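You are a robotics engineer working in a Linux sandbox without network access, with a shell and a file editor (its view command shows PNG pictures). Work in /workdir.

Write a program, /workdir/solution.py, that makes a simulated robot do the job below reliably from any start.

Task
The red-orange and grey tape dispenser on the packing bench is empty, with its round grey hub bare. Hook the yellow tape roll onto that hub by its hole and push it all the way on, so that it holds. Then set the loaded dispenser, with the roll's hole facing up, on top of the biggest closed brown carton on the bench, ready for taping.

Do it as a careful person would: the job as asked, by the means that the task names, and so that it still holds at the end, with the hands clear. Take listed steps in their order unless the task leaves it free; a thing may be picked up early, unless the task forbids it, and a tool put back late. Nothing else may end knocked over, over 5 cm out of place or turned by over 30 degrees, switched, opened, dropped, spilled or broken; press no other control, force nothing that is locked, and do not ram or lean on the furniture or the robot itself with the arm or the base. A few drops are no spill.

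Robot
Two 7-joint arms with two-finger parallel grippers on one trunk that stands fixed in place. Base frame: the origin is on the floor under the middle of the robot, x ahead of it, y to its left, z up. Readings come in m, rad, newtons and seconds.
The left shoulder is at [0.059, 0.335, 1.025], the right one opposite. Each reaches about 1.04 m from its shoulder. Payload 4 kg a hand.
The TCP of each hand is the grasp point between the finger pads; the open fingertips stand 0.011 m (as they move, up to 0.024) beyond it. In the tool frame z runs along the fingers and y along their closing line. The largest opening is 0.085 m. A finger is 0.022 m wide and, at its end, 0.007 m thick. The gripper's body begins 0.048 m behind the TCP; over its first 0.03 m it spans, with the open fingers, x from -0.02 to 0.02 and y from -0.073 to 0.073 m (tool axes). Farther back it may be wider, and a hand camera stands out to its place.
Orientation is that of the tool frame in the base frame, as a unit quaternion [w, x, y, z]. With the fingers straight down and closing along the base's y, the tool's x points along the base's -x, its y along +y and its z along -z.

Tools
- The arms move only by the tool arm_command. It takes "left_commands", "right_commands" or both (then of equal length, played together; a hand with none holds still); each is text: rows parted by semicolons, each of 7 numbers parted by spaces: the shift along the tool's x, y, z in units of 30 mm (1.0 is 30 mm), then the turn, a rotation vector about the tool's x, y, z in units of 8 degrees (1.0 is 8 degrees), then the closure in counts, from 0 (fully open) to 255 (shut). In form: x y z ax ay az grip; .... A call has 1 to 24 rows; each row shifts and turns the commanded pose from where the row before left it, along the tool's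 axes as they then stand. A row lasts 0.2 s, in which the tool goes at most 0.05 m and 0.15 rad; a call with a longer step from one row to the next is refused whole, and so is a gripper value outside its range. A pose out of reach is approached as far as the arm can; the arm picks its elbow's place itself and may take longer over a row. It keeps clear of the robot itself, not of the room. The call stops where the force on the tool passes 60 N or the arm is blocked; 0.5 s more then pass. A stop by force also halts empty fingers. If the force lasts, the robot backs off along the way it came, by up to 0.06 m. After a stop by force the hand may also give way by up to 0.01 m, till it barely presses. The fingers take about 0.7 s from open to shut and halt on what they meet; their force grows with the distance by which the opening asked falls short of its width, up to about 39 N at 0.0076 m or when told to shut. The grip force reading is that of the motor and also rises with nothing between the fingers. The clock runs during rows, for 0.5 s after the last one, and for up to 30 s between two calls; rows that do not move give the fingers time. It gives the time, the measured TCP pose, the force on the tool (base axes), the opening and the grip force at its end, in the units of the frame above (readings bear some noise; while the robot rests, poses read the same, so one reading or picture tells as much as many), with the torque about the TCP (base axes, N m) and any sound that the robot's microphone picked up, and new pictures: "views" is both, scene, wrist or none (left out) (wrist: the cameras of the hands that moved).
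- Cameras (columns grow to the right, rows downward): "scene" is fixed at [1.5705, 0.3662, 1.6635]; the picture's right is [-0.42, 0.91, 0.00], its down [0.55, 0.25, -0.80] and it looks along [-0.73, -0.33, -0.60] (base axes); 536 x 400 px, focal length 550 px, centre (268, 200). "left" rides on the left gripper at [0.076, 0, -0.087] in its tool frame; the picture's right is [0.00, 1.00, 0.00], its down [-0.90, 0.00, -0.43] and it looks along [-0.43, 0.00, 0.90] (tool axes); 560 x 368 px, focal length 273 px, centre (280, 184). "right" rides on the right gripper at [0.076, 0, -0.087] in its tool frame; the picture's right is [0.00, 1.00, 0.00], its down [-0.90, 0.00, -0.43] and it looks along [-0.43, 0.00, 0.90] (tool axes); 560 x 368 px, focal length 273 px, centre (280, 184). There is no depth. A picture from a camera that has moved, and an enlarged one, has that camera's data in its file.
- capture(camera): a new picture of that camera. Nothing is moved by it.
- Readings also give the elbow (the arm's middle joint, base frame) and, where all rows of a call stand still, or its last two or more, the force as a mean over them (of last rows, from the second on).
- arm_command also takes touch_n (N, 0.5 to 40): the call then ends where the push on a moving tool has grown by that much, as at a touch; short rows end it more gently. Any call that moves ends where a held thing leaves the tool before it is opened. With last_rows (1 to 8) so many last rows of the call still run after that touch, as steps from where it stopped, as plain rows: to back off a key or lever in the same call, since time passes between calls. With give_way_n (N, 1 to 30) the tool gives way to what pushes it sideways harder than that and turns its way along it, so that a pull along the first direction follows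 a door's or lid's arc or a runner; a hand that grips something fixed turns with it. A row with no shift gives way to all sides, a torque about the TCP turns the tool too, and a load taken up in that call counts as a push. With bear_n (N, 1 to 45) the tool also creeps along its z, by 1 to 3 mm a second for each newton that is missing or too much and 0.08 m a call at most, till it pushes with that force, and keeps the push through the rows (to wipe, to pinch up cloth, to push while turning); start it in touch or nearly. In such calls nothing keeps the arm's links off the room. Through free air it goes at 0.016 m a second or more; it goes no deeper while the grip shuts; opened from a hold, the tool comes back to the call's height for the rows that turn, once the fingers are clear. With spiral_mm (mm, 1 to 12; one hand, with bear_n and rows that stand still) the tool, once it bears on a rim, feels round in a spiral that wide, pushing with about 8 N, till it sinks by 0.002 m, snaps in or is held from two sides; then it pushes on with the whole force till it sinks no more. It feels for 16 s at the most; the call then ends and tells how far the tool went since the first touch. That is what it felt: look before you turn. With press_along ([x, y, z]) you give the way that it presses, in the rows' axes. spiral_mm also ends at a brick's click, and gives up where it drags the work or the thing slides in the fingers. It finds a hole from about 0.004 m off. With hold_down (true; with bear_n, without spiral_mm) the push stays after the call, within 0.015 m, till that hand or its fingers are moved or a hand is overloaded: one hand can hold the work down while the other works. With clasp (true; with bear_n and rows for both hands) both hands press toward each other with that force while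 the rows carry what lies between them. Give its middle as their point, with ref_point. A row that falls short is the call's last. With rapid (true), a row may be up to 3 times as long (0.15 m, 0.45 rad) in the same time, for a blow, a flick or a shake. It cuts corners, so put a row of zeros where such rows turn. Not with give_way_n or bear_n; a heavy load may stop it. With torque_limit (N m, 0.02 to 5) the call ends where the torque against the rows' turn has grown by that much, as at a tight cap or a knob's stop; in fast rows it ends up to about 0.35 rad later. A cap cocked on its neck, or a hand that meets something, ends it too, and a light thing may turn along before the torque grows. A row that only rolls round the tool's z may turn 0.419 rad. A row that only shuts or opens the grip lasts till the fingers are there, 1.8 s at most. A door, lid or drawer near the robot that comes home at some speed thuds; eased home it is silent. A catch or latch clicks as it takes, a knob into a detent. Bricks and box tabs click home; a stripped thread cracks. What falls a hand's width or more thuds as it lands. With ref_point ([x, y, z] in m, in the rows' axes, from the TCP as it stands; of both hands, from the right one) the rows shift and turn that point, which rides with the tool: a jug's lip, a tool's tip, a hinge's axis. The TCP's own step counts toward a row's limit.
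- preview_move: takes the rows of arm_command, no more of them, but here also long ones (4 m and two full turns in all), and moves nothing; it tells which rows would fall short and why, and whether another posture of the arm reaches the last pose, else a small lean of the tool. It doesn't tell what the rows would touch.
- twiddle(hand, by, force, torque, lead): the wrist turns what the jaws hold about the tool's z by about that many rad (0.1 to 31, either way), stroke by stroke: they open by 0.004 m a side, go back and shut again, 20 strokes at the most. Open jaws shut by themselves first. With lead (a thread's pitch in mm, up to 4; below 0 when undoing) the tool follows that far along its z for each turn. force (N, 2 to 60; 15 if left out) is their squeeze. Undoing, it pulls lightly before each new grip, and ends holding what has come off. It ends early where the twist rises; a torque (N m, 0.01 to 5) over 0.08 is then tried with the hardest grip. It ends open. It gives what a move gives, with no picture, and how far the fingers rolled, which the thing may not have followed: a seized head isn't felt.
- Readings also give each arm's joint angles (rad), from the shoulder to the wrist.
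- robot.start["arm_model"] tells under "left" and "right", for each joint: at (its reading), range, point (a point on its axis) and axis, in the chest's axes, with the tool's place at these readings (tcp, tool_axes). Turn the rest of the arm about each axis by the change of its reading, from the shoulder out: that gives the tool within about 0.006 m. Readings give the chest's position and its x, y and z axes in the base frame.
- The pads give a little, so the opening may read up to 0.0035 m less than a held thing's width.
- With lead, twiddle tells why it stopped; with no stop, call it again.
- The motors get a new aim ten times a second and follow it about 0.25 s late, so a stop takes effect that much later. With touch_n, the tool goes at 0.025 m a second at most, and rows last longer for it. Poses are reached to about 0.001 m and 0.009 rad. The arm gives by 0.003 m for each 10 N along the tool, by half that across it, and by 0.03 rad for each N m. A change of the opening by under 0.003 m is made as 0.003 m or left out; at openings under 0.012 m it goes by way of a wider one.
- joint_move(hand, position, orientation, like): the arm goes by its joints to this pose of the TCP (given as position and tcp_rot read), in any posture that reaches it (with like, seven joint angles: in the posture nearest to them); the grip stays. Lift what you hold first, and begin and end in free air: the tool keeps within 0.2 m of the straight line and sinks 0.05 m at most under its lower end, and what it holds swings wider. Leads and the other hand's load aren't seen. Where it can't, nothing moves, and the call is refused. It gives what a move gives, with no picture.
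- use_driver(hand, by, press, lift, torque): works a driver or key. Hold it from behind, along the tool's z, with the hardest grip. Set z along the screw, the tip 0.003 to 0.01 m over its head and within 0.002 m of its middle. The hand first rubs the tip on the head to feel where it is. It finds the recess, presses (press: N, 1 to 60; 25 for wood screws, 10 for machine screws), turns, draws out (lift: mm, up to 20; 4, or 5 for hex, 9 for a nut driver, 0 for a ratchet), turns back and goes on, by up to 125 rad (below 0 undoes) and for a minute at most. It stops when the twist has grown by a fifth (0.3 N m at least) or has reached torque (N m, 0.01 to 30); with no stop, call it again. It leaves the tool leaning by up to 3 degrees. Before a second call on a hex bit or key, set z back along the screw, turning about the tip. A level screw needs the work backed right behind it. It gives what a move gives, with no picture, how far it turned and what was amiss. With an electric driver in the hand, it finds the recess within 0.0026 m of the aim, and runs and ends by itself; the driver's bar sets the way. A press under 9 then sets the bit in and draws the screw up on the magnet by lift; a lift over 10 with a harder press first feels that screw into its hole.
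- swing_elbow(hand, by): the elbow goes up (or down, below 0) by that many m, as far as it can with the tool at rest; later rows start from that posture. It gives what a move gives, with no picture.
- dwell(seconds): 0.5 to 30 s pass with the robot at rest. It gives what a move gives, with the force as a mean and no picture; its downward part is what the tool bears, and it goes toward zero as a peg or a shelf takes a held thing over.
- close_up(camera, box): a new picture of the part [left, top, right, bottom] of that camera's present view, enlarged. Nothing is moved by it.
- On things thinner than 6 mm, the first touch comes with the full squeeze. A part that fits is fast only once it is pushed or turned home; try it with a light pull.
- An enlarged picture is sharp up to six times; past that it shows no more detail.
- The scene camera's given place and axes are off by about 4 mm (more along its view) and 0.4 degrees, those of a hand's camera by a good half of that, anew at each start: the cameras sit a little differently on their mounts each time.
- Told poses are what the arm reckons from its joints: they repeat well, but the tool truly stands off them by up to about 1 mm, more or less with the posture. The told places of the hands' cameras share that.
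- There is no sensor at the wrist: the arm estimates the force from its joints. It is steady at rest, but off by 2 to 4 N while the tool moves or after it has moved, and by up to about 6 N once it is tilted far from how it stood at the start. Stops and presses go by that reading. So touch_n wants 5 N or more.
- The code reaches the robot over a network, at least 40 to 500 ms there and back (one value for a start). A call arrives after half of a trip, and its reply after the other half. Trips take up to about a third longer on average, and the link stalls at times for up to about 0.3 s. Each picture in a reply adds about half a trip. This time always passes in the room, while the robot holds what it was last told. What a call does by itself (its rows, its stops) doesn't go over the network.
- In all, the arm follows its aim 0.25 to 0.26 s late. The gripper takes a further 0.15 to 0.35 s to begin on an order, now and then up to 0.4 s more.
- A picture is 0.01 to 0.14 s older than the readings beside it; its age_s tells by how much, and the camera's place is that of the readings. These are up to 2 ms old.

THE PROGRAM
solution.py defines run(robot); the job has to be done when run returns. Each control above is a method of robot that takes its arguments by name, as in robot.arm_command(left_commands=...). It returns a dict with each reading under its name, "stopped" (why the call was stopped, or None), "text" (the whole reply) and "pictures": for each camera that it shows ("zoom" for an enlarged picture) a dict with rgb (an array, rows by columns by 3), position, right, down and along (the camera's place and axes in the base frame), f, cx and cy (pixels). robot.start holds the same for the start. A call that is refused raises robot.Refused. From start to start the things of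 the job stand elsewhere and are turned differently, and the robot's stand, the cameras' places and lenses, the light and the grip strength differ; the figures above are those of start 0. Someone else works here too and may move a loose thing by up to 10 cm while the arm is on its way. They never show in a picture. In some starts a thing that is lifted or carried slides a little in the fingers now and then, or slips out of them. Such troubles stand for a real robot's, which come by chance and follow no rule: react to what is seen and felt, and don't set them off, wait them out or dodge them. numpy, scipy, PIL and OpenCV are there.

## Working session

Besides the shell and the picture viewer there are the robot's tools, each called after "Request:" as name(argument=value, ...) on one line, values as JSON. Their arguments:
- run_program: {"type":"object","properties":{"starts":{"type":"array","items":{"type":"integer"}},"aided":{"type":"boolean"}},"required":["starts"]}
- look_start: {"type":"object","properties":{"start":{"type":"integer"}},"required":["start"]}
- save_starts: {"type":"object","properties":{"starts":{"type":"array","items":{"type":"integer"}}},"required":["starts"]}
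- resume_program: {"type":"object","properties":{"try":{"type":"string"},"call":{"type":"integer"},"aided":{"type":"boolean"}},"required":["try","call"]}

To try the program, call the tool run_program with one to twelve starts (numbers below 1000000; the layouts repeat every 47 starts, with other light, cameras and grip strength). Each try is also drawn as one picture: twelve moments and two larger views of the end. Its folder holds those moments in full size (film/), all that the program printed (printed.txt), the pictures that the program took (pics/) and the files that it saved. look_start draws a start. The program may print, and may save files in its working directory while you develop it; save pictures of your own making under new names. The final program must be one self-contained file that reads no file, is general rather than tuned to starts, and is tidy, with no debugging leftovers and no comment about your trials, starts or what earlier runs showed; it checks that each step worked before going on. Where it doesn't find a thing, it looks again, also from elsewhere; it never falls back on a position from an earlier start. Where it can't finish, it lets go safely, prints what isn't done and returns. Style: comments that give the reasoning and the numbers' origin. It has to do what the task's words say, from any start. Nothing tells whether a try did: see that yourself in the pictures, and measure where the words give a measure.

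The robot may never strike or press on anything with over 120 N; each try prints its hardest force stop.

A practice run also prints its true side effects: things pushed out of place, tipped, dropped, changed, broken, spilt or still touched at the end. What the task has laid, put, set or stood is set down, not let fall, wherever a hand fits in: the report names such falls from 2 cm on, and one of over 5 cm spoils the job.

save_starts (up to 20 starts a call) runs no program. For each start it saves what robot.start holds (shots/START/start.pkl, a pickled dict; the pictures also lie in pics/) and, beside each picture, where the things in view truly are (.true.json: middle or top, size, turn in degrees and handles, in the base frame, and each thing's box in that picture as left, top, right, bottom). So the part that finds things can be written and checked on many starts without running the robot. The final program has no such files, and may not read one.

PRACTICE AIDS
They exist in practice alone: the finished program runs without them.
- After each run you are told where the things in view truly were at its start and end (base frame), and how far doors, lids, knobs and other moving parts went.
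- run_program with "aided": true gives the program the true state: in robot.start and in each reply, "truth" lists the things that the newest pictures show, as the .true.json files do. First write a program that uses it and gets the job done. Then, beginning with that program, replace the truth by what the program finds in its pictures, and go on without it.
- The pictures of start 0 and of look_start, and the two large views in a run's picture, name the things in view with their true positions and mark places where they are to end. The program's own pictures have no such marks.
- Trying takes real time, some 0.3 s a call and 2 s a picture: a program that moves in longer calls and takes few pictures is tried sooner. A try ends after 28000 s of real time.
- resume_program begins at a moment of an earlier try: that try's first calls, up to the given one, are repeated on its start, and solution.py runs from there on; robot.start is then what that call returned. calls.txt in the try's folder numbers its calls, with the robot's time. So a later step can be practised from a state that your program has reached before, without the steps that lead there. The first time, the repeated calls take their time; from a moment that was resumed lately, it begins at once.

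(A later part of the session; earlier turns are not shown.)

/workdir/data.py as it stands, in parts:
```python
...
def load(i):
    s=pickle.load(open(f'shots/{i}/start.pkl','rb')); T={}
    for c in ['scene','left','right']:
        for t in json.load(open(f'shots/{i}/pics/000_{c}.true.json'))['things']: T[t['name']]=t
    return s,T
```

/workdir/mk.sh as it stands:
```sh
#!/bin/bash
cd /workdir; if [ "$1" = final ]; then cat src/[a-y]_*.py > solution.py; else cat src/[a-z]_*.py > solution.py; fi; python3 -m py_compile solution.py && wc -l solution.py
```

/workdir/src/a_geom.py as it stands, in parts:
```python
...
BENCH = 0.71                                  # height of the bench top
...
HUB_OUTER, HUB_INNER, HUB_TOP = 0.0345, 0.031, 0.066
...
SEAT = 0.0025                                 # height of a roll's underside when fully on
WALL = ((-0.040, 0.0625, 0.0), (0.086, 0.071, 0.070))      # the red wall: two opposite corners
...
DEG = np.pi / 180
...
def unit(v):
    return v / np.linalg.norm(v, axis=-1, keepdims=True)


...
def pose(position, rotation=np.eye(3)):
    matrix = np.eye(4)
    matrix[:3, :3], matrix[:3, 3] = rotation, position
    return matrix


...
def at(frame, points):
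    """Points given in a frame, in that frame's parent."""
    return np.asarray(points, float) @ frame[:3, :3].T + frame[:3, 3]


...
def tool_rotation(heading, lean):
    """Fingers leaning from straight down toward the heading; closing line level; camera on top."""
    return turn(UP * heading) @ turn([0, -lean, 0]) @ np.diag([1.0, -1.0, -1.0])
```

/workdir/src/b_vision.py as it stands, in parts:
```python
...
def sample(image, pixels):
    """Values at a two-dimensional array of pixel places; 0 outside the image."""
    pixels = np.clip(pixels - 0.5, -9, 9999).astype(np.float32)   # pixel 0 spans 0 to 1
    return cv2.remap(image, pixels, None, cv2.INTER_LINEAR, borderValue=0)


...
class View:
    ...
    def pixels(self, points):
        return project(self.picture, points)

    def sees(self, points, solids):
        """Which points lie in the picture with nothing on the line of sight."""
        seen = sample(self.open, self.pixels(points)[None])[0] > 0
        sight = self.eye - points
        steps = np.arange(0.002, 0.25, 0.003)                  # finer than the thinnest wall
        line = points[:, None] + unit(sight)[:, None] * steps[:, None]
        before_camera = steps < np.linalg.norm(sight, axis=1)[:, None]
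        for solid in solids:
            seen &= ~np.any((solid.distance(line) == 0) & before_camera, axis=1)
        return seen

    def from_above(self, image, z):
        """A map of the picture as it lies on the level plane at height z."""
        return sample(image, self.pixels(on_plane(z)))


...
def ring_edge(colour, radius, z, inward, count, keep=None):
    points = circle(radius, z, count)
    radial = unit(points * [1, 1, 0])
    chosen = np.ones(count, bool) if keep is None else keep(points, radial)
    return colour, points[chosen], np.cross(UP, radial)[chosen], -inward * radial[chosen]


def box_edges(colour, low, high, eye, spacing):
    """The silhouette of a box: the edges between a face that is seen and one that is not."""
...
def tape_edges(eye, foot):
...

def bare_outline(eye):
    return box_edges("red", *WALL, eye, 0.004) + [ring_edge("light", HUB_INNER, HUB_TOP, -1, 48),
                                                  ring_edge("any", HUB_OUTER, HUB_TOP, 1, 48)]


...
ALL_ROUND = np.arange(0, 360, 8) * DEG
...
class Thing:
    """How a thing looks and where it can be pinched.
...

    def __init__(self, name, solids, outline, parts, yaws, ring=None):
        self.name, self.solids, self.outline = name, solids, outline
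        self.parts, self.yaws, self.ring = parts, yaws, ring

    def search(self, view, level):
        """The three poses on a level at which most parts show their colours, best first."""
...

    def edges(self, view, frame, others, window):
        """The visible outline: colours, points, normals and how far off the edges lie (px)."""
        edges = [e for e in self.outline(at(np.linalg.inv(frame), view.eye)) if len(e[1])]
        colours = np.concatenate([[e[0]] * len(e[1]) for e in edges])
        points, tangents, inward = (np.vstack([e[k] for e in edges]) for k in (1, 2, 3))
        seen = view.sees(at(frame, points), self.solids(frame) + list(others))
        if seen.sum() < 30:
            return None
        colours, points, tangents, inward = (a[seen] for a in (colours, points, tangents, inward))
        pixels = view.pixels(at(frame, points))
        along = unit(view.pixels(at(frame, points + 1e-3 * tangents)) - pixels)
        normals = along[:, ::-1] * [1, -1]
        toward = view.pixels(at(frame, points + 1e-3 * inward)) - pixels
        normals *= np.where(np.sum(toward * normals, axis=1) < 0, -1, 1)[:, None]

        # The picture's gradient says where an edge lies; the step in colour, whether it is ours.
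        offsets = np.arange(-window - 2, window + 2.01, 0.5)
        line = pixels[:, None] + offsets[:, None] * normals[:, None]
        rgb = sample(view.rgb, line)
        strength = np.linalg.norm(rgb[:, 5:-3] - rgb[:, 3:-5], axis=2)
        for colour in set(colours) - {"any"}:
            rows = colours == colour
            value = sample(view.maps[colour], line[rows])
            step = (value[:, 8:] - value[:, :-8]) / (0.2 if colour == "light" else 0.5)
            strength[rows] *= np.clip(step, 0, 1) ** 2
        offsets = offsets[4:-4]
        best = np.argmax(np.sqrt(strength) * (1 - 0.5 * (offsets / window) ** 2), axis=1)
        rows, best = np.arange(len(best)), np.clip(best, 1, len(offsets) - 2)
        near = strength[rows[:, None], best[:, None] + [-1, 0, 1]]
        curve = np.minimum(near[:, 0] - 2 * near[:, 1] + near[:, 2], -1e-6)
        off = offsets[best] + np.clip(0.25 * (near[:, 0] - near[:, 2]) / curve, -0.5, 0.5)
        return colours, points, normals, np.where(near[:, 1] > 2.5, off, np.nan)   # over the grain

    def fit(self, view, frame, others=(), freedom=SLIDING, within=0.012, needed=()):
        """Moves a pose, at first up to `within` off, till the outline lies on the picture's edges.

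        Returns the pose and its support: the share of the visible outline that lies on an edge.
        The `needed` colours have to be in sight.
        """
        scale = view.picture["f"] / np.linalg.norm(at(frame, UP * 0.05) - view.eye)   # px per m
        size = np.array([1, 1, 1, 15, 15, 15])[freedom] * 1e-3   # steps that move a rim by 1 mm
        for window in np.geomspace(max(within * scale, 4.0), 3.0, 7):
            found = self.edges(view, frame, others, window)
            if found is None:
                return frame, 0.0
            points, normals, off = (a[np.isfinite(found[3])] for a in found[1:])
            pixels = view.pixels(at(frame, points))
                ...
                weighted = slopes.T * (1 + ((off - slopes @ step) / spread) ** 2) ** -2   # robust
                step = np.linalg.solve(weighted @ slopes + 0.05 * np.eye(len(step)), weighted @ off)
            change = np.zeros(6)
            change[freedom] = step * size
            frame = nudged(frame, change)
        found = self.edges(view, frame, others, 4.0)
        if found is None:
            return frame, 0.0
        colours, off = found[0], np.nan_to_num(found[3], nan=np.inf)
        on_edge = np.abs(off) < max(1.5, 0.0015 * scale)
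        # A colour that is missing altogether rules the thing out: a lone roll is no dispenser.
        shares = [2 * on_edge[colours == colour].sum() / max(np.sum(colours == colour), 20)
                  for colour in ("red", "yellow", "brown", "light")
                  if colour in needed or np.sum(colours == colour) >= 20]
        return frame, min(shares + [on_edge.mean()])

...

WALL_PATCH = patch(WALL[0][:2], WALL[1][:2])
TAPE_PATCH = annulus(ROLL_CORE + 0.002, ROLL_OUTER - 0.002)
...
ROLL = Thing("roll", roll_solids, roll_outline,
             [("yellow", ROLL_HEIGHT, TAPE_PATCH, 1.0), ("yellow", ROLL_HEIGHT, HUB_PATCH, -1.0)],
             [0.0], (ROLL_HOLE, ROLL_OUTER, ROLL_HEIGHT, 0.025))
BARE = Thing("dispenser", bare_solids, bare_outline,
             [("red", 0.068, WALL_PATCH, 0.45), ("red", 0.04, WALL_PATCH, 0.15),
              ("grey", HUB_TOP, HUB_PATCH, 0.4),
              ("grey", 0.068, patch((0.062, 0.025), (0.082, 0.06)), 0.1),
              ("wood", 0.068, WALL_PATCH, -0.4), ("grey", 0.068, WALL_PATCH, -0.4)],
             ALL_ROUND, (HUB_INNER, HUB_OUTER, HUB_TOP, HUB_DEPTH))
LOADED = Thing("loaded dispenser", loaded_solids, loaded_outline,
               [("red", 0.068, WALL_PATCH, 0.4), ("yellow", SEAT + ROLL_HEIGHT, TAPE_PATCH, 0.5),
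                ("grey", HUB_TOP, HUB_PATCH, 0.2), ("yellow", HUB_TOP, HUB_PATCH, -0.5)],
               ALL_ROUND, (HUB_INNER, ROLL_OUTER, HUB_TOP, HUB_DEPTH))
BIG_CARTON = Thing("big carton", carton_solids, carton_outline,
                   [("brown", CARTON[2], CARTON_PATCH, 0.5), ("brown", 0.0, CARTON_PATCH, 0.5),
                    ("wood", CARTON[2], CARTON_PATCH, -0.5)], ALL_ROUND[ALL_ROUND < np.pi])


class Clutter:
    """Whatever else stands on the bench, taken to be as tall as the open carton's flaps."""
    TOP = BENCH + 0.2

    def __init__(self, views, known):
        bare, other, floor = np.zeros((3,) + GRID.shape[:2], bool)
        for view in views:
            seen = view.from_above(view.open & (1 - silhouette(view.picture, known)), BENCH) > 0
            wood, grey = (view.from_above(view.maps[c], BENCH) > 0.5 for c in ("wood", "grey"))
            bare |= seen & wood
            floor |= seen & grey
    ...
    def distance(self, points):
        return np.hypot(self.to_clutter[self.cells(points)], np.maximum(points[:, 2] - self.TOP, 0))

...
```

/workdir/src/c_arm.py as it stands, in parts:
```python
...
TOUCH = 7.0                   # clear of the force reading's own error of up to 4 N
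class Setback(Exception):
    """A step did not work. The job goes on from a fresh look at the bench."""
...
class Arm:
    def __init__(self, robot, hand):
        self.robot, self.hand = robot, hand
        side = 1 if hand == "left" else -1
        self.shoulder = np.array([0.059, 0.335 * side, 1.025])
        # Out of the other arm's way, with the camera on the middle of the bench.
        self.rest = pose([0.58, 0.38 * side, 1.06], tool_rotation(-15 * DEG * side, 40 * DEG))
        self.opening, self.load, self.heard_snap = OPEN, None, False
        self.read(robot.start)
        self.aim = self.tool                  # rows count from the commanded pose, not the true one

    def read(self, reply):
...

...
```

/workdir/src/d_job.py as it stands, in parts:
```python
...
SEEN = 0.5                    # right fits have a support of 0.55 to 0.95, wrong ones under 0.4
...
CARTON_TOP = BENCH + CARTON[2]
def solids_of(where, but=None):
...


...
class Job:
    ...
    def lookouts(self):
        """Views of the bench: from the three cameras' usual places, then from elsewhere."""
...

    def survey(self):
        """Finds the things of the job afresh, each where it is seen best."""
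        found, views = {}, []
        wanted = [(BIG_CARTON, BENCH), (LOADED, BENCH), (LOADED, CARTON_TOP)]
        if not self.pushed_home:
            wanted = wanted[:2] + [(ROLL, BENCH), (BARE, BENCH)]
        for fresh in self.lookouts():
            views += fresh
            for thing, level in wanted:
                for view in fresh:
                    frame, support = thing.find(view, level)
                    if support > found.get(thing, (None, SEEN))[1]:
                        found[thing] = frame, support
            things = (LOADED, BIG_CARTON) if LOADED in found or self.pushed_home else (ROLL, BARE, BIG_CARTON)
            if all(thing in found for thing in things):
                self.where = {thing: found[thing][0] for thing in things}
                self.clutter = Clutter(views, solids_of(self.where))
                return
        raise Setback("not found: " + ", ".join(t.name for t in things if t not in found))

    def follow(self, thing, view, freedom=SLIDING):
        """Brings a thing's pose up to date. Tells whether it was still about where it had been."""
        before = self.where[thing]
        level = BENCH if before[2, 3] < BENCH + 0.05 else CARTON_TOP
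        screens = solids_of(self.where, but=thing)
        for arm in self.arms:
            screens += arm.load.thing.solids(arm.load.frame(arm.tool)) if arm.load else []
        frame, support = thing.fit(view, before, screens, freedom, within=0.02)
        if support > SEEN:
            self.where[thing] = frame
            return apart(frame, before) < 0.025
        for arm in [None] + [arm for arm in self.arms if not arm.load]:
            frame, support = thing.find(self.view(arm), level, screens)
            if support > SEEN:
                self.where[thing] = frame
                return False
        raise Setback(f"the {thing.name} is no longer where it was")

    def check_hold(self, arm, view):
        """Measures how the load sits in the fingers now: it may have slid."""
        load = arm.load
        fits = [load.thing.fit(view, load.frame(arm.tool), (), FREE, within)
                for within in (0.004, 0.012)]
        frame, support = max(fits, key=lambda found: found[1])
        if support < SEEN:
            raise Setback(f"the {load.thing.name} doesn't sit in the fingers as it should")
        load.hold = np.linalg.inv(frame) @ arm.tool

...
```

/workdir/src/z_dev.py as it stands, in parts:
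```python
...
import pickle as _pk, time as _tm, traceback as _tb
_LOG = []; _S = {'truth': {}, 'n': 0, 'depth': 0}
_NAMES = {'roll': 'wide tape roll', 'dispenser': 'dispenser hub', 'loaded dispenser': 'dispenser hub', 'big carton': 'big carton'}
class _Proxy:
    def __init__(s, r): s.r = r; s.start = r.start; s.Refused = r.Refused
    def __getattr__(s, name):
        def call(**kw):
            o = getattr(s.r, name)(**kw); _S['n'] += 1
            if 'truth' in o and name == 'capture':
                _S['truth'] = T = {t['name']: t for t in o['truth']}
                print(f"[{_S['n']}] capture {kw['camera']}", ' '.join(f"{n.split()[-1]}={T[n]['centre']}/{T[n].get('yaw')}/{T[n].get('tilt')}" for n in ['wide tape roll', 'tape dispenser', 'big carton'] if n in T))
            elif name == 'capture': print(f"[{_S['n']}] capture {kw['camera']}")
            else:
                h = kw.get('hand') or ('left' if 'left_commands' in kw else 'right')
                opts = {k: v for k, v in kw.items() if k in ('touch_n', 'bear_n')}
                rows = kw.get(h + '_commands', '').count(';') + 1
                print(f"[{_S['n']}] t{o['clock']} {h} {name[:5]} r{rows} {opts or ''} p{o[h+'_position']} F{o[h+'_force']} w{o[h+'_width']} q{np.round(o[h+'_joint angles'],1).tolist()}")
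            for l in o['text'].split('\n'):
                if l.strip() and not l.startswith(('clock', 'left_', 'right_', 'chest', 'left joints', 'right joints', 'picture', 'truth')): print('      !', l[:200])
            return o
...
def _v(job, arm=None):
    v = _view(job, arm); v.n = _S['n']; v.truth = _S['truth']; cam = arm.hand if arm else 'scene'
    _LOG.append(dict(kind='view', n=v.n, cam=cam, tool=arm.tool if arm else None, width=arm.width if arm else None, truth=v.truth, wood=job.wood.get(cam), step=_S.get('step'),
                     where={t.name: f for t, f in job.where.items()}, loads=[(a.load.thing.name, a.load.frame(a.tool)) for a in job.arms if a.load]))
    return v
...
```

View /workdir/v/a.png

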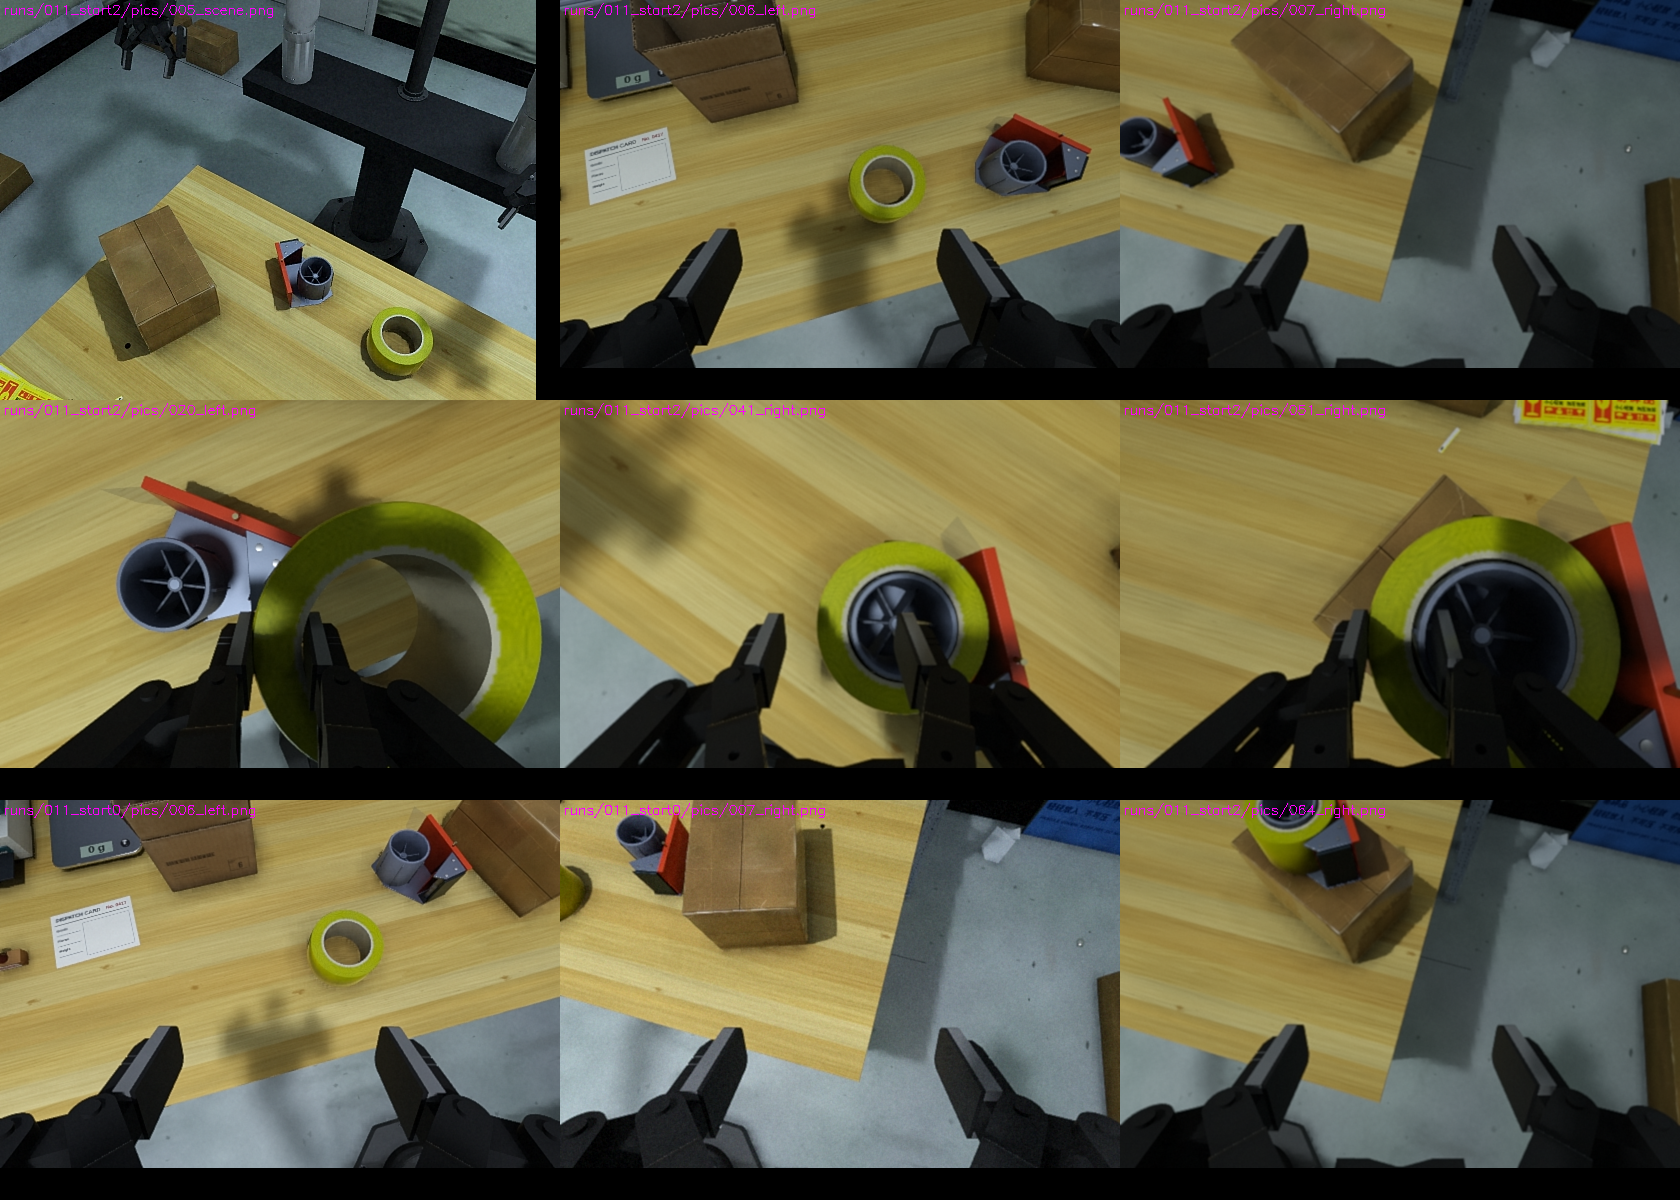

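```bash
cd /workdir; python3 - <<'E'
p='src/b_vision.py'; s=open(p).read()
a=s.index('    def sees(self'); b=s.index('    def from_above')
s=s[:a]+'''    def shows(self, points):
        """Which points lie in the picture and not behind a finger."""
        return sample(self.open, self.pixels(points)[None])[0] > 0

    def screened(self, points, solids):
        """Which points lie behind a solid."""
        sight = self.eye - points
        steps = np.arange(0.002, 0.25, 0.003)                  # finer than the thinnest wall
        line = points[:, None] + unit(sight)[:, None] * steps[:, None]
        before_camera = steps < np.linalg.norm(sight, axis=1)[:, None]
        return np.any([(solid.distance(line) == 0) & before_camera for solid in solids], axis=(0, 2))

'''+s[b:]
a=s.index('    def edges(self'); b=s.index('        pixels = view.pixels(at(frame, points))\n        along')
s=s[:a]+'''    def edges(self, view, frame, others, window):
        """The outline that is not screened: colours, points, normals and where its edges lie.

        The last is a distance along the normal in pixels; NaN where there is no edge, and
        infinite where the picture doesn't show the point.
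        """
        edges = [e for e in self.outline(at(np.linalg.inv(frame), view.eye)) if len(e[1])]
        colours = np.concatenate([[e[0]] * len(e[1]) for e in edges])
        points, tangents, inward = (np.vstack([e[k] for e in edges]) for k in (1, 2, 3))
        seen = ~view.screened(at(frame, points), self.solids(frame) + list(others))
        shown = view.shows(at(frame, points))[seen]
        if shown.sum() < 30:
            return None
        colours, points, tangents, inward = (a[seen] for a in (colours, points, tangents, inward))
'''+s[b:]
s=s.replace('''        return colours, points, normals, np.where(near[:, 1] > 2.5, off, np.nan)   # over the grain
''','''        off[near[:, 1] < 2.5] = np.nan                         # no more than the picture's grain
        return colours, points, normals, np.where(shown, off, np.inf)
''')
s=s.replace("within=0.012, needed=()):","within=0.012, whole=False):")
s=s.replace('''        The `needed` colours have to be in sight.
''','''        With `whole`, what the picture doesn't show counts against it: a part of another thing may
        look like a part of this one.
''')
a=s.index('        colours, off = found[0]'); b=s.index('WALL_PATCH =')
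s=s[:a]+'''        colours, off = (a[whole | ~np.isinf(found[3])] for a in (found[0], found[3]))
        on_edge = np.abs(off) < max(1.5, self.rough * scale)
        # A colour that is missing altogether rules the thing out: a lone roll is no dispenser.
        shares = [2 * on_edge[colours == colour].mean() for colour in set(colours) - {"any"}
                  if np.sum(colours == colour) >= 15]
        return frame, min(shares + [on_edge.mean()])

    def find(self, view, level, others=(), guesses=()):
        """The best fit on a level, from a search of the whole picture and any other guesses."""
        fits = [self.fit(view, guess, others, within=0.015, whole=True)
                for guess in self.search(view, level) + list(guesses)]
        return max(fits, key=lambda found: found[1], default=(None, 0.0))


'''+s[b:]
s=s.replace("def __init__(self, name, solids, outline, parts, yaws, ring=None):","def __init__(self, name, solids, outline, parts, yaws, ring=None, rough=0.0015):")
s=s.replace("self.parts, self.yaws, self.ring = parts, yaws, ring","self.parts, self.yaws, self.ring, self.rough = parts, yaws, ring, rough")
s=s.replace('''ALL_ROUND[ALL_ROUND < np.pi])''','''ALL_ROUND[ALL_ROUND < np.pi],
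                   rough=0.003)''')
s=s.replace('''

class Clutter:''','''
# The frame swings freely about the hub while that is held, so it tells nothing about the hold.
IN_HAND = {ROLL: ROLL,
           BARE: Thing("hub", bare_solids, lambda eye: hub_edges(), (), ()),
           LOADED: Thing("roll on the hub", loaded_solids, lambda eye: tape_edges(eye, SEAT), (), ())}


class Clutter:''')
s=s.replace('''def bare_outline(eye):
    return box_edges("red", *WALL, eye, 0.004) + [ring_edge("light", HUB_INNER, HUB_TOP, -1, 48),
                                                  ring_edge("any", HUB_OUTER, HUB_TOP, 1, 48)]
''','''def hub_edges():
    return [ring_edge("light", HUB_INNER, HUB_TOP, -1, 48), ring_edge("any", HUB_OUTER, HUB_TOP, 1, 48)]


def bare_outline(eye):
    return box_edges("red", *WALL, eye, 0.004) + hub_edges()
''')
open(p,'w').write(s)

p='src/c_arm.py'; s=open(p).read()
s=s.replace("pose([0.58, 0.38 * side, 1.06], tool_rotation(-15 * DEG * side, 40 * DEG))","pose([0.57, 0.36 * side, 1.08], tool_rotation(-18 * DEG * side, 49 * DEG))")
open(p,'w').write(s)

p='src/d_job.py'; s=open(p).read()
a=s.index('    def survey(self'); b=s.index('    def follow(')
s=s[:a]+'''    def survey(self):
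        """Finds the things of the job afresh, each in the view that shows it best."""
        found, views = {}, []

        def seek(thing, level, screens=()):
            known = [self.where[thing]] if thing in self.where else []
            for view in fresh:
                frame, support = thing.find(view, level, screens, known)
                if support > found.get(thing, (None, SEEN))[1]:
                    found[thing] = frame, support

        for fresh in self.lookouts():
            views += fresh
            seek(LOADED, BENCH)
            seek(*((LOADED, CARTON_TOP) if self.pushed_home else (BARE, BENCH)))
            things = [LOADED] if LOADED in found or self.pushed_home else [BARE, ROLL]
            if ROLL in things:
                seek(ROLL, BENCH)
            seek(BIG_CARTON, BENCH, solids_of({t: found[t][0] for t in things if t in found}))
            missing = [thing.name for thing in things + [BIG_CARTON] if thing not in found]
            if not missing:
                self.where = {thing: found[thing][0] for thing in things + [BIG_CARTON]}
                self.clutter = Clutter(views, solids_of(self.where))
                return
        raise Setback("not found: " + ", ".join(missing))

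'''+s[b:]
s=s.replace("fits = [load.thing.fit(view","fits = [IN_HAND[load.thing].fit(view")
open(p,'w').write(s)

p='src/z_dev.py'; s=open(p).read()
s=s.replace("_LOG = [];","""import builtins as _bi
_OUT = open('log.txt', 'w')
def print(*a):
    _bi.print(*a, file=_OUT, flush=True)
    if str(a[0]).startswith(('Set', 'Done', 'Not', 'Trace')): _bi.print(*a)
_LOG = [];""")
s=s.replace("'big carton': 'big carton'}","'big carton': 'big carton', 'hub': 'dispenser hub', 'roll on the hub': 'dispenser hub'}")
s=s.replace("'picture', 'truth'","'picture', 'truth', 'taken'")
s=s.replace("_LOG.append(dict(kind='view', n=v.n,","_LOG.append(dict(kind='view', pic={**v.picture, 'rgb': cv2.imencode('.png', v.picture['rgb'])[1]}, n=v.n,")
open(p,'w').write(s)
E
./mk.sh
```

```text
1105 solution.py
```

Request:
run_program(starts=[1,13,26,28,19,9], aided=true)

```text
start 1: the program ran to its end; ended at 116 s after 57 calls; force stops 0; side effects: none; picture: runs/012_start1/film.png
truly, at the start (base frame, m): dispenser hub middle [0.922, -0.001, 0.743], turned to -0.0 degrees (shut 0.0, open 360.0); tape dispenser middle [0.929, 0.019, 0.749], turned 14.0 degrees; big carton middle [0.68, -0.18, 0.775], turned 8.0 degrees; wide tape roll middle [0.72, 0.28, 0.74], turned -90.0 degrees
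truly, at the end (base frame, m): dispenser hub middle [0.668, -0.186, 0.873], turned to 5.6 degrees (shut 0.0, open 360.0); tape dispenser middle [0.675, -0.166, 0.879], turned 11.0 degrees; big carton middle [0.68, -0.18, 0.775], turned 8.0 degrees; wide tape roll middle [0.668, -0.186, 0.873], turned -110.0 degrees; packing carton front flap middle [0.92, 0.465, 0.87], turned to 6.0 degrees (shut -90.0, open 60.0)
truly, parts that move: dispenser hub turns from 0 (shut) to 360 (open) degrees: -0 at the start, -2.8 to 5.6 on the way, 5.6 at the end; packing carton front flap turns from -90 (shut) to 60 (open) degrees: 6 at the start, 6 to 6 on the way, 6 at the end; packing carton right flap turns from -90 (shut) to 60 (open) degrees: 5 at the start, 5 to 5 on the way, 5 at the end; packing carton back flap turns from -90 (shut) to 60 (open) degrees: 4 at the start, 4 to 4 on the way, 4 at the end; packing carton left flap turns from -90 (shut) to 60 (open) degrees: 7 at the start, 7 to 7 on the way, 7 at the end; sheet end turns from -120 (shut) to 120 (open) degrees: 0 at the start, 0 to 0 on the way, 0 at the end; sheet end turns from -120 (shut) to 120 (open) degrees: 0 at the start, 0 to 0 on the way, 0 at the end; sheet end turns from -120 (shut) to 120 (open) degrees: 0 at the start, 0 to 0 on the way, 0 at the end
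Done: the loaded dispenser stands on the big carton.

start 13: the program ran to its end; ended at 139 s after 74 calls; force stops 0; side effects: none; picture: runs/012_start13/film.png
truly, at the start (base frame, m): dispenser hub middle [0.756, 0.057, 0.743], turned to -0.0 degrees (shut 0.0, open 360.0); tape dispenser middle [0.765, 0.076, 0.749], turned 7.0 degrees; big carton middle [0.873, -0.285, 0.775], turned 36.0 degrees; wide tape roll middle [0.67, 0.23, 0.74], turned -90.0 degrees
truly, at the end (base frame, m): dispenser hub middle [0.864, -0.271, 0.873], turned to 9.6 degrees (shut 0.0, open 360.0); tape dispenser middle [0.88, -0.258, 0.879], turned -19.0 degrees; big carton middle [0.873, -0.285, 0.775], turned 36.0 degrees; wide tape roll middle [0.864, -0.271, 0.873], turned -120.0 degrees; packing carton front flap middle [0.87, 0.415, 0.87], turned to 6.0 degrees (shut -90.0, open 60.0); packing carton right flap middle [0.93, 0.33, 0.866], turned to 5.0 degrees (shut -90.0, open 60.0); packing carton left flap middle [0.93, 0.5, 0.866], turned to 7.0 degrees (shut -90.0, open 60.0)
truly, parts that move: dispenser hub turns from 0 (shut) to 360 (open) degrees: -0 at the start, -2.6 to 9.6 on the way, 9.6 at the end; packing carton front flap turns from -90 (shut) to 60 (open) degrees: 6 at the start, 6 to 6 on the way, 6 at the end; packing carton right flap turns from -90 (shut) to 60 (open) degrees: 5 at the start, 5 to 5 on the way, 5 at the end; packing carton left flap turns from -90 (shut) to 60 (open) degrees: 7 at the start, 7 to 7 on the way, 7 at the end; packing carton back flap turns from -90 (shut) to 60 (open) degrees: 4 at the start, 4 to 4 on the way, 4 at the end; sheet end turns from -120 (shut) to 120 (open) degrees: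 0 at the start, 0 to 0 on the way, 0 at the end; sheet end turns from -120 (shut) to 120 (open) degrees: 0 at the start, 0 to 0 on the way, 0 at the end; sheet end turns from -120 (shut) to 120 (open) degrees: 0 at the start, 0 to 0 on the way, 0 at the end
Done: the loaded dispenser stands on the big carton.

start 26: the program ran to its end; ended at 109 s after 56 calls; force stops 0; side effects: none; picture: runs/012_start26/film.png
truly, at the start (base frame, m): dispenser hub middle [0.76, 0.112, 0.743], turned to -0.0 degrees (shut 0.0, open 360.0); tape dispenser middle [0.78, 0.118, 0.749], turned -40.0 degrees; big carton middle [0.997, -0.128, 0.775], turned -145.0 degrees
truly, at the end (base frame, m): dispenser hub middle [0.981, -0.128, 0.873], turned to -3.0 degrees (shut 0.0, open 360.0); tape dispenser middle [1.003, -0.127, 0.879], turned -55.0 degrees; big carton middle [0.997, -0.128, 0.775], turned -145.0 degrees
truly, parts that move: dispenser hub turns from 0 (shut) to 360 (open) degrees: -0 at the start, -3.2 to 4.5 on the way, -3 at the end; packing carton front flap turns from -90 (shut) to 60 (open) degrees: 6 at the start, 6 to 6 on the way, 6 at the end; packing carton right flap turns from -90 (shut) to 60 (open) degrees: 5 at the start, 5 to 5 on the way, 5 at the end; packing carton back flap turns from -90 (shut) to 60 (open) degrees: 4 at the start, 4 to 4 on the way, 4 at the end; packing carton left flap turns from -90 (shut) to 60 (open) degrees: 7 at the start, 7 to 7 on the way, 7 at the end; sheet end turns from -120 (shut) to 120 (open) degrees: 0 at the start, 0 to 0 on the way, 0 at the end; sheet end turns from -120 (shut) to 120 (open) degrees: 0 at the start, 0 to 0 on the way, 0 at the end; sheet end turns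 from -120 (shut) to 120 (open) degrees: -0 at the start, -0 to -0 on the way, -0 at the end
Done: the loaded dispenser stands on the big carton.

start 28: the program ran to its end; ended at 154 s after 77 calls; force stops 0; side effects: dispenser hub is still touched; dispenser roll is still touched; dispenser does not stay where it was left; dispenser roll does not stay where it was left; picture: runs/012_start28/film.png
truly, at the start (base frame, m): dispenser hub middle [0.889, 0.18, 0.743], turned to -0.0 degrees (shut 0.0, open 360.0); tape dispenser middle [0.909, 0.172, 0.749], turned -78.0 degrees; big carton middle [0.943, -0.153, 0.775], turned -10.0 degrees
truly, at the end (base frame, m): dispenser hub middle [0.88, 0.166, 0.753], turned to 76.3 degrees (shut 0.0, open 360.0); tape dispenser middle [0.882, 0.145, 0.76], turned -144.0 degrees; big carton middle [0.943, -0.153, 0.775], turned -10.0 degrees; wide tape roll middle [0.88, 0.166, 0.754], turned -95.0 degrees; packing carton right flap middle [0.98, 0.38, 0.866], turned to 5.0 degrees (shut -90.0, open 60.0); packing carton front flap middle [0.92, 0.465, 0.87], turned to 6.0 degrees (shut -90.0, open 60.0); packing carton middle [0.98, 0.465, 0.773], turned -90.0 degrees; packing carton back flap middle [1.039, 0.465, 0.87], turned to 4.0 degrees (shut -90.0, open 60.0); small carton middle [1.221, 0.134, 0.755], turned -91.0 degrees; packing carton left flap middle [0.98, 0.55, 0.866], turned to 7.0 degrees (shut -90.0, open 60.0); mug middle [1.125, 0.475, 0.757], turned -130.0 degrees; small carton middle [1.22, 0.022, 0.755], turned -91.0 degrees; paper strip middle [1.115, -0.117, 0.711], its own corners [[1.095, -0.113, 0.71], [1.132, -0.127, 0.71], [1.135, -0.122, 0.71], [1.098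, -0.107, 0.71]], 100% lying open; marker cap middle [1.21, 0.436, 0.719], turned -168.0 degrees
truly, parts that move: dispenser hub turns from 0 (shut) to 360 (open) degrees: -0 at the start, -3.2 to 125.7 on the way, 76.3 at the end; packing carton front flap turns from -90 (shut) to 60 (open) degrees: 6 at the start, 6 to 6 on the way, 6 at the end; packing carton right flap turns from -90 (shut) to 60 (open) degrees: 5 at the start, 5 to 5 on the way, 5 at the end; packing carton back flap turns from -90 (shut) to 60 (open) degrees: 4 at the start, 4 to 4 on the way, 4 at the end; packing carton left flap turns from -90 (shut) to 60 (open) degrees: 7 at the start, 7 to 7 on the way, 7 at the end; parcel scale tare button slides from 0 (shut) to 2 (open) mm: -0 at the start, -0 to -0 on the way, -0 at the end
Setback: the dispenser doesn't come to stand
Setback: the right arm stopped: stopped in row 6 (right hand): the arm was blocked (hand on something outside); the commanded pose is now the measured one
Traceback (most recent call last):
  File "solution.py", line 1103, in run
    try: _run(_Proxy(robot))
         ~~~~^^^^^^^^^^^^^^^
  File "solution.py", line 1037, in run
    job.stand_back()
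    ~~~~~~~~~~~~~~^^
  File "solution.py", line 1097, in g
    print('==', name); _S['step'] = name; return f(*a, **k)
                                                 ~^^^^^^^^^
  File "solution.py", line 1016, in stand_back
    self.carry(arm, arm.load.origin)
    ~~~~~~~~~~^^^^^^^^^^^^^^^^^^^^^^
  File "solution.py", line 897, in carry
    self.travel(arm, raised(self.placing(arm, target), 0.025))
    ~~~~~~~~~~~^^^^^^^^^^^^^^^^^^^^^^^^^^^^^^^^^^^^^^^^^^^^^^^
  File "solution.py", line 828, in travel
    arm.go(waypoint, 0.025 if arm.load else 0.04)
    ~~~~~~^^^^^^^^^^^^^^^^^^^^^^^^^^^^^^^^^^^^^^^
  File "solution.py", line 630, in go
    touched = self.play(rows, **options)
  File "solution.py", line 617, in play
    raise Setback(f"the {self.hand} arm stopped: {stopped}")
<run_path>.Setback: the right arm stopped: stopped in row 2 (right hand): the arm was blocked (hand on something outside); the commanded pose is now the measured one

start 19: the program ran to its end; ended at 111 s after 52 calls; force stops 0; side effects: none; picture: runs/012_start19/film.png
truly, at the start (base frame, m): dispenser hub middle [0.909, 0.011, 0.743], turned to -0.0 degrees (shut 0.0, open 360.0); tape dispenser middle [0.912, 0.032, 0.749], turned 24.0 degrees; big carton middle [0.601, -0.045, 0.775], turned 177.0 degrees; wide tape roll middle [0.67, 0.28, 0.74], turned -90.0 degrees
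truly, at the end (base frame, m): dispenser hub middle [0.595, -0.051, 0.873], turned to -6.6 degrees (shut 0.0, open 360.0); tape dispenser middle [0.597, -0.03, 0.879], turned 26.0 degrees; big carton middle [0.601, -0.045, 0.775], turned 177.0 degrees; wide tape roll middle [0.595, -0.051, 0.873], turned -119.0 degrees; packing carton front flap middle [0.87, 0.465, 0.87], turned to 6.0 degrees (shut -90.0, open 60.0); packing carton right flap middle [0.93, 0.381, 0.866], turned to 5.0 degrees (shut -90.0, open 60.0)
truly, parts that move: dispenser hub turns from 0 (shut) to 360 (open) degrees: -0 at the start, -10.1 to 1.1 on the way, -6.6 at the end; packing carton front flap turns from -90 (shut) to 60 (open) degrees: 6 at the start, 6 to 6 on the way, 6 at the end; packing carton right flap turns from -90 (shut) to 60 (open) degrees: 5 at the start, 5 to 5 on the way, 5 at the end; packing carton back flap turns from -90 (shut) to 60 (open) degrees: 4 at the start, 4 to 4 on the way, 4 at the end; packing carton left flap turns from -90 (shut) to 60 (open) degrees: 7 at the start, 7 to 7 on the way, 7 at the end; sheet end turns from -120 (shut) to 120 (open) degrees: 0 at the start, 0 to 0 on the way, 0 at the end; sheet end turns from -120 (shut) to 120 (open) degrees: -0 at the start, -0 to -0 on the way, -0 at the end; sheet end turns from -120 (shut) to 120 (open) degrees: 0 at the start, 0 to 0 on the way, 0 at the end
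Done: the loaded dispenser stands on the big carton.

start 9: the program ran to its end; ended at 97 s after 50 calls; force stops 0; side effects: none; picture: runs/012_start9/film.png
truly, at the start (base frame, m): dispenser hub middle [0.591, -0.134, 0.743], turned to -0.0 degrees (shut 0.0, open 360.0); tape dispenser middle [0.612, -0.14, 0.749], turned -72.0 degrees; big carton middle [0.96, -0.183, 0.775], turned -78.0 degrees
truly, at the end (base frame, m): dispenser hub middle [0.946, -0.166, 0.873], turned to -4.6 degrees (shut 0.0, open 360.0); tape dispenser middle [0.966, -0.174, 0.879], turned -79.0 degrees; big carton middle [0.96, -0.183, 0.775], turned -78.0 degrees; packing carton front flap middle [0.92, 0.465, 0.87], turned to 6.0 degrees (shut -90.0, open 60.0)
truly, parts that move: dispenser hub turns from 0 (shut) to 360 (open) degrees: -0 at the start, -5.7 to 0.9 on the way, -4.6 at the end; packing carton front flap turns from -90 (shut) to 60 (open) degrees: 6 at the start, 6 to 6 on the way, 6 at the end; packing carton right flap turns from -90 (shut) to 60 (open) degrees: 5 at the start, 5 to 5 on the way, 5 at the end; packing carton back flap turns from -90 (shut) to 60 (open) degrees: 4 at the start, 4 to 4 on the way, 4 at the end; packing carton left flap turns from -90 (shut) to 60 (open) degrees: 7 at the start, 7 to 7 on the way, 7 at the end; sheet end turns from -120 (shut) to 120 (open) degrees: 0 at the start, 0 to 0 on the way, 0 at the end; sheet end turns from -120 (shut) to 120 (open) degrees: 0 at the start, 0 to 0 on the way, 0 at the end; sheet end turns from -120 (shut) to 120 (open) degrees: 0 at the start, 0 to 0 on the way, 0 at the end
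Done: the loaded dispenser stands on the big carton.
```

```bash
cd /workdir; cat > lg.sh <<'E'
#!/bin/bash
# compact view of a run's log
sed -e 's/ arm_c / /' -e "s/{'touch_n': 7.0}/T/" -e 's/the force on the tool changed by as much as was asked.*/TOUCH/' -e 's/; the commanded pose.*//' -e 's/ q\[.*//' -e 's/carton=[^ ]* [^ ]* [^ ]*//' -e 's/  */ /g' $1/log.txt
E
chmod +x lg.sh; ./lg.sh runs/012_start28 | sed -n '14,75p'
```

```text
 find [4] roll q0.84 [0.7209 0.274 0.71 ] yaw 6 tilt 0.0 err [ 0.9 -6. 0. ]
 find [3] big carton q0.77 [ 0.9382 -0.1467 0.71 ] yaw 170 tilt 0.0 err [-4.8 6.3 -0. ]
 find [4] big carton q0.50 [1.0362 0.4606 0.71 ] yaw -3 tilt 0.0 err [ 93.2 613.6 -0. ]
 find [5] big carton q0.62 [ 0.9401 -0.1538 0.71 ] yaw 171 tilt 0.0 err [-2.9 -0.8 -0. ]
== bring_near
== take
[6] t25.7 left r11 p[0.8724, 0.1465, 0.8448] F[-1.6, -0.2, 0.0] w0.0851
[7] t28.1 left r1 p[0.8724, 0.1446, 0.8436] F[-1.3, 0.0, 0.3] w0.0293
[8] capture left roll=[0.72, 0.28, 0.74]/-90.0/0 dispenser=[0.909, 0.172, 0.749]/-78.0/0 
 fit [8] dispenser q0.88 [0.8901 0.1745 0.71 ] yaw -77 tilt 0.0 err [ 1.1 -5.5 0. ]
[9] t29.5 left r1 p[0.8724, 0.1449, 0.8436] F[-1.3, 0.0, 0.1] w0.0293
[10] t30.6 left r2 p[0.8725, 0.1473, 0.8241] F[-0.6, 0.6, 0.1] w0.0293
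[11] t33.5 left r11 T p[0.8725, 0.1478, 0.7845] F[-0.2, 0.3, 0.6] w0.0293
[12] t35.5 left r1 p[0.8717, 0.1474, 0.785] F[0.2, -0.6, 1.5] w0.0087
[13] t37.4 left r3 p[0.8726, 0.1472, 0.8059] F[-0.9, 0.3, -2.0] w0.0087
[14] t40.1 left r10 p[0.6727, 0.0292, 0.8113] F[-0.3, -0.1, -1.0] w0.0087
[15] capture left roll=[0.72, 0.28, 0.74]/-90.0/0 dispenser=[0.68, 0.04, 0.778]/176.0/6 
 fit [15] hub q0.85 [0.6882 0.0552 0.7316] yaw -78 tilt 6.6 err [-1.4 -1. -8.6]
 fit [15] hub q0.77 [0.6718 0.0485 0.7426] yaw -74 tilt 36.6 err [-3.5 -1.1 -3.9]
== set_down
[16] t42.2 left r2 p[0.6683, 0.0249, 0.7992] F[-0.2, 1.0, 1.7] w0.0087
[17] t43.8 left r10 T p[0.668, 0.0245, 0.7981] F[-0.6, -1.2, -0.9] w0.0087
 ! stopped in row 5 (left hand): TOUCH
[18] t44.8 left r2 p[0.6678, 0.0258, 0.8164] F[-0.7, -0.1, -1.6] w0.0087
[19] capture left roll=[0.72, 0.28, 0.74]/-90.0/0 dispenser=[0.678, 0.039, 0.784]/174.0/13 
 fit [19] hub q0.78 [0.6904 0.056 0.7408] yaw -79 tilt 1.2 err [-0.9 -1. -8.2]
 fit [19] hub q0.83 [0.6732 0.0478 0.7522] yaw -76 tilt 28.5 err [-4.3 -3.2 -0.8]
== set_down
[20] t46.7 left r5 p[0.6693, 0.0226, 0.7941] F[2.4, 2.4, 28.2] w0.0084
[21] t48.1 left r17 T p[0.6694, 0.0228, 0.7956] F[-2.9, 0.8, 1.6] w0.0072
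 ! stopped in row 4 (left hand): TOUCH
[22] t49.2 left r2 p[0.663, 0.0216, 0.796] F[1.0, -1.1, 7.4] w0.0072
[23] capture left roll=[0.72, 0.28, 0.74]/-90.0/0 dispenser=[0.669, 0.049, 0.766]/178.0/28 
 fit [23] hub q0.52 [0.6917 0.0373 0.7553] yaw -77 tilt 14.9 err [ 3.7 -26. 18.1]
 fit [23] hub q0.80 [0.6727 0.0622 0.7421] yaw -76 tilt 16.1 err [ -1. -11.4 4.8]
== set_down
[24] t50.7 left r3 p[0.6684, 0.0272, 0.7941] F[-11.0, 4.8, 32.9] w0.0068
[25] t51.9 left r15 T p[0.6693, 0.0265, 0.7944] F[-3.5, 1.0, 3.2] w0.0068
 ! stopped in row 3 (left hand): TOUCH
[26] t53.5 left r1 p[0.67, 0.0266, 0.7959] F[-1.9, -0.2, -2.0] w0.0068
Setback: the dispenser doesn't come to stand
== stand_back
[27] t56.2 left r10 p[0.8685, 0.1456, 0.7949] F[-3.1, -0.1, 3.5] w0.0068
[28] capture left roll=[0.72, 0.28, 0.74]/-90.0/0 dispenser=[0.873, 0.17, 0.762]/170.0/19 
 fit [28] hub q0.69 [0.8863 0.1731 0.7359] yaw -76 tilt 9.7 err [ 3.5 -10.3 7.4]
 fit [28] hub q0.93 [0.8889 0.1883 0.7288] yaw -77 tilt 11.5 err [ 7.7 -2. 0.2]
== set_down
[29] t57.7 left r2 p[0.862, 0.1428, 0.797] F[0.8, 3.2, 9.6] w0.0068
[30] t59.1 left r13 T p[0.8626, 0.1438, 0.7962] F[-2.5, -0.3, 1.2] w0.0065
 ! stopped in row 4 (left hand): TOUCH
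[31] t60.1 left r2 p[0.8578, 0.1376, 0.8051] F[-2.5, 1.0, -2.9] w0.0065
[32] capture left roll=[0.72, 0.28, 0.74]/-90.0/0 dispenser=[0.871, 0.156, 0.77]/-169.0/17 
 fit [32] hub q0.98 [0.8889 0.1809 0.7393] yaw -76 tilt 11.1 err [ 6.6 -1.5 0.7]
 fit [32] hub q0.96 [0.8881 0.1777 0.7377] yaw -77 tilt 4.4 err [ 8.3 -1.7 -0.4]
== set_down
[33] t62.4 left r2 p[0.8664, 0.1413, 0.7963] F[-2.1, -1.0, -2.0] w0.0065
[34] t64.0 left r10 T p[0.8665, 0.1415, 0.7901] F[-3.5, -0.1, -2.1] w0.0065
 ! stopped in row 5 (left hand): TOUCH
== let_go
[35] t65.3 left r1 p[0.8668, 0.1411, 0.7918] F[-2.4, -0.5, -1.3] w0.0308
[36] t66.9 left r5 p[0.8654, 0.1406, 0.8521] F[-2.1, 0.0, -1.3] w0.0308
[37] t68.1 left r1 p[0.8662, 0.1414, 0.8518] F[-2.1, -0.4, -1.3] w0.0528
```

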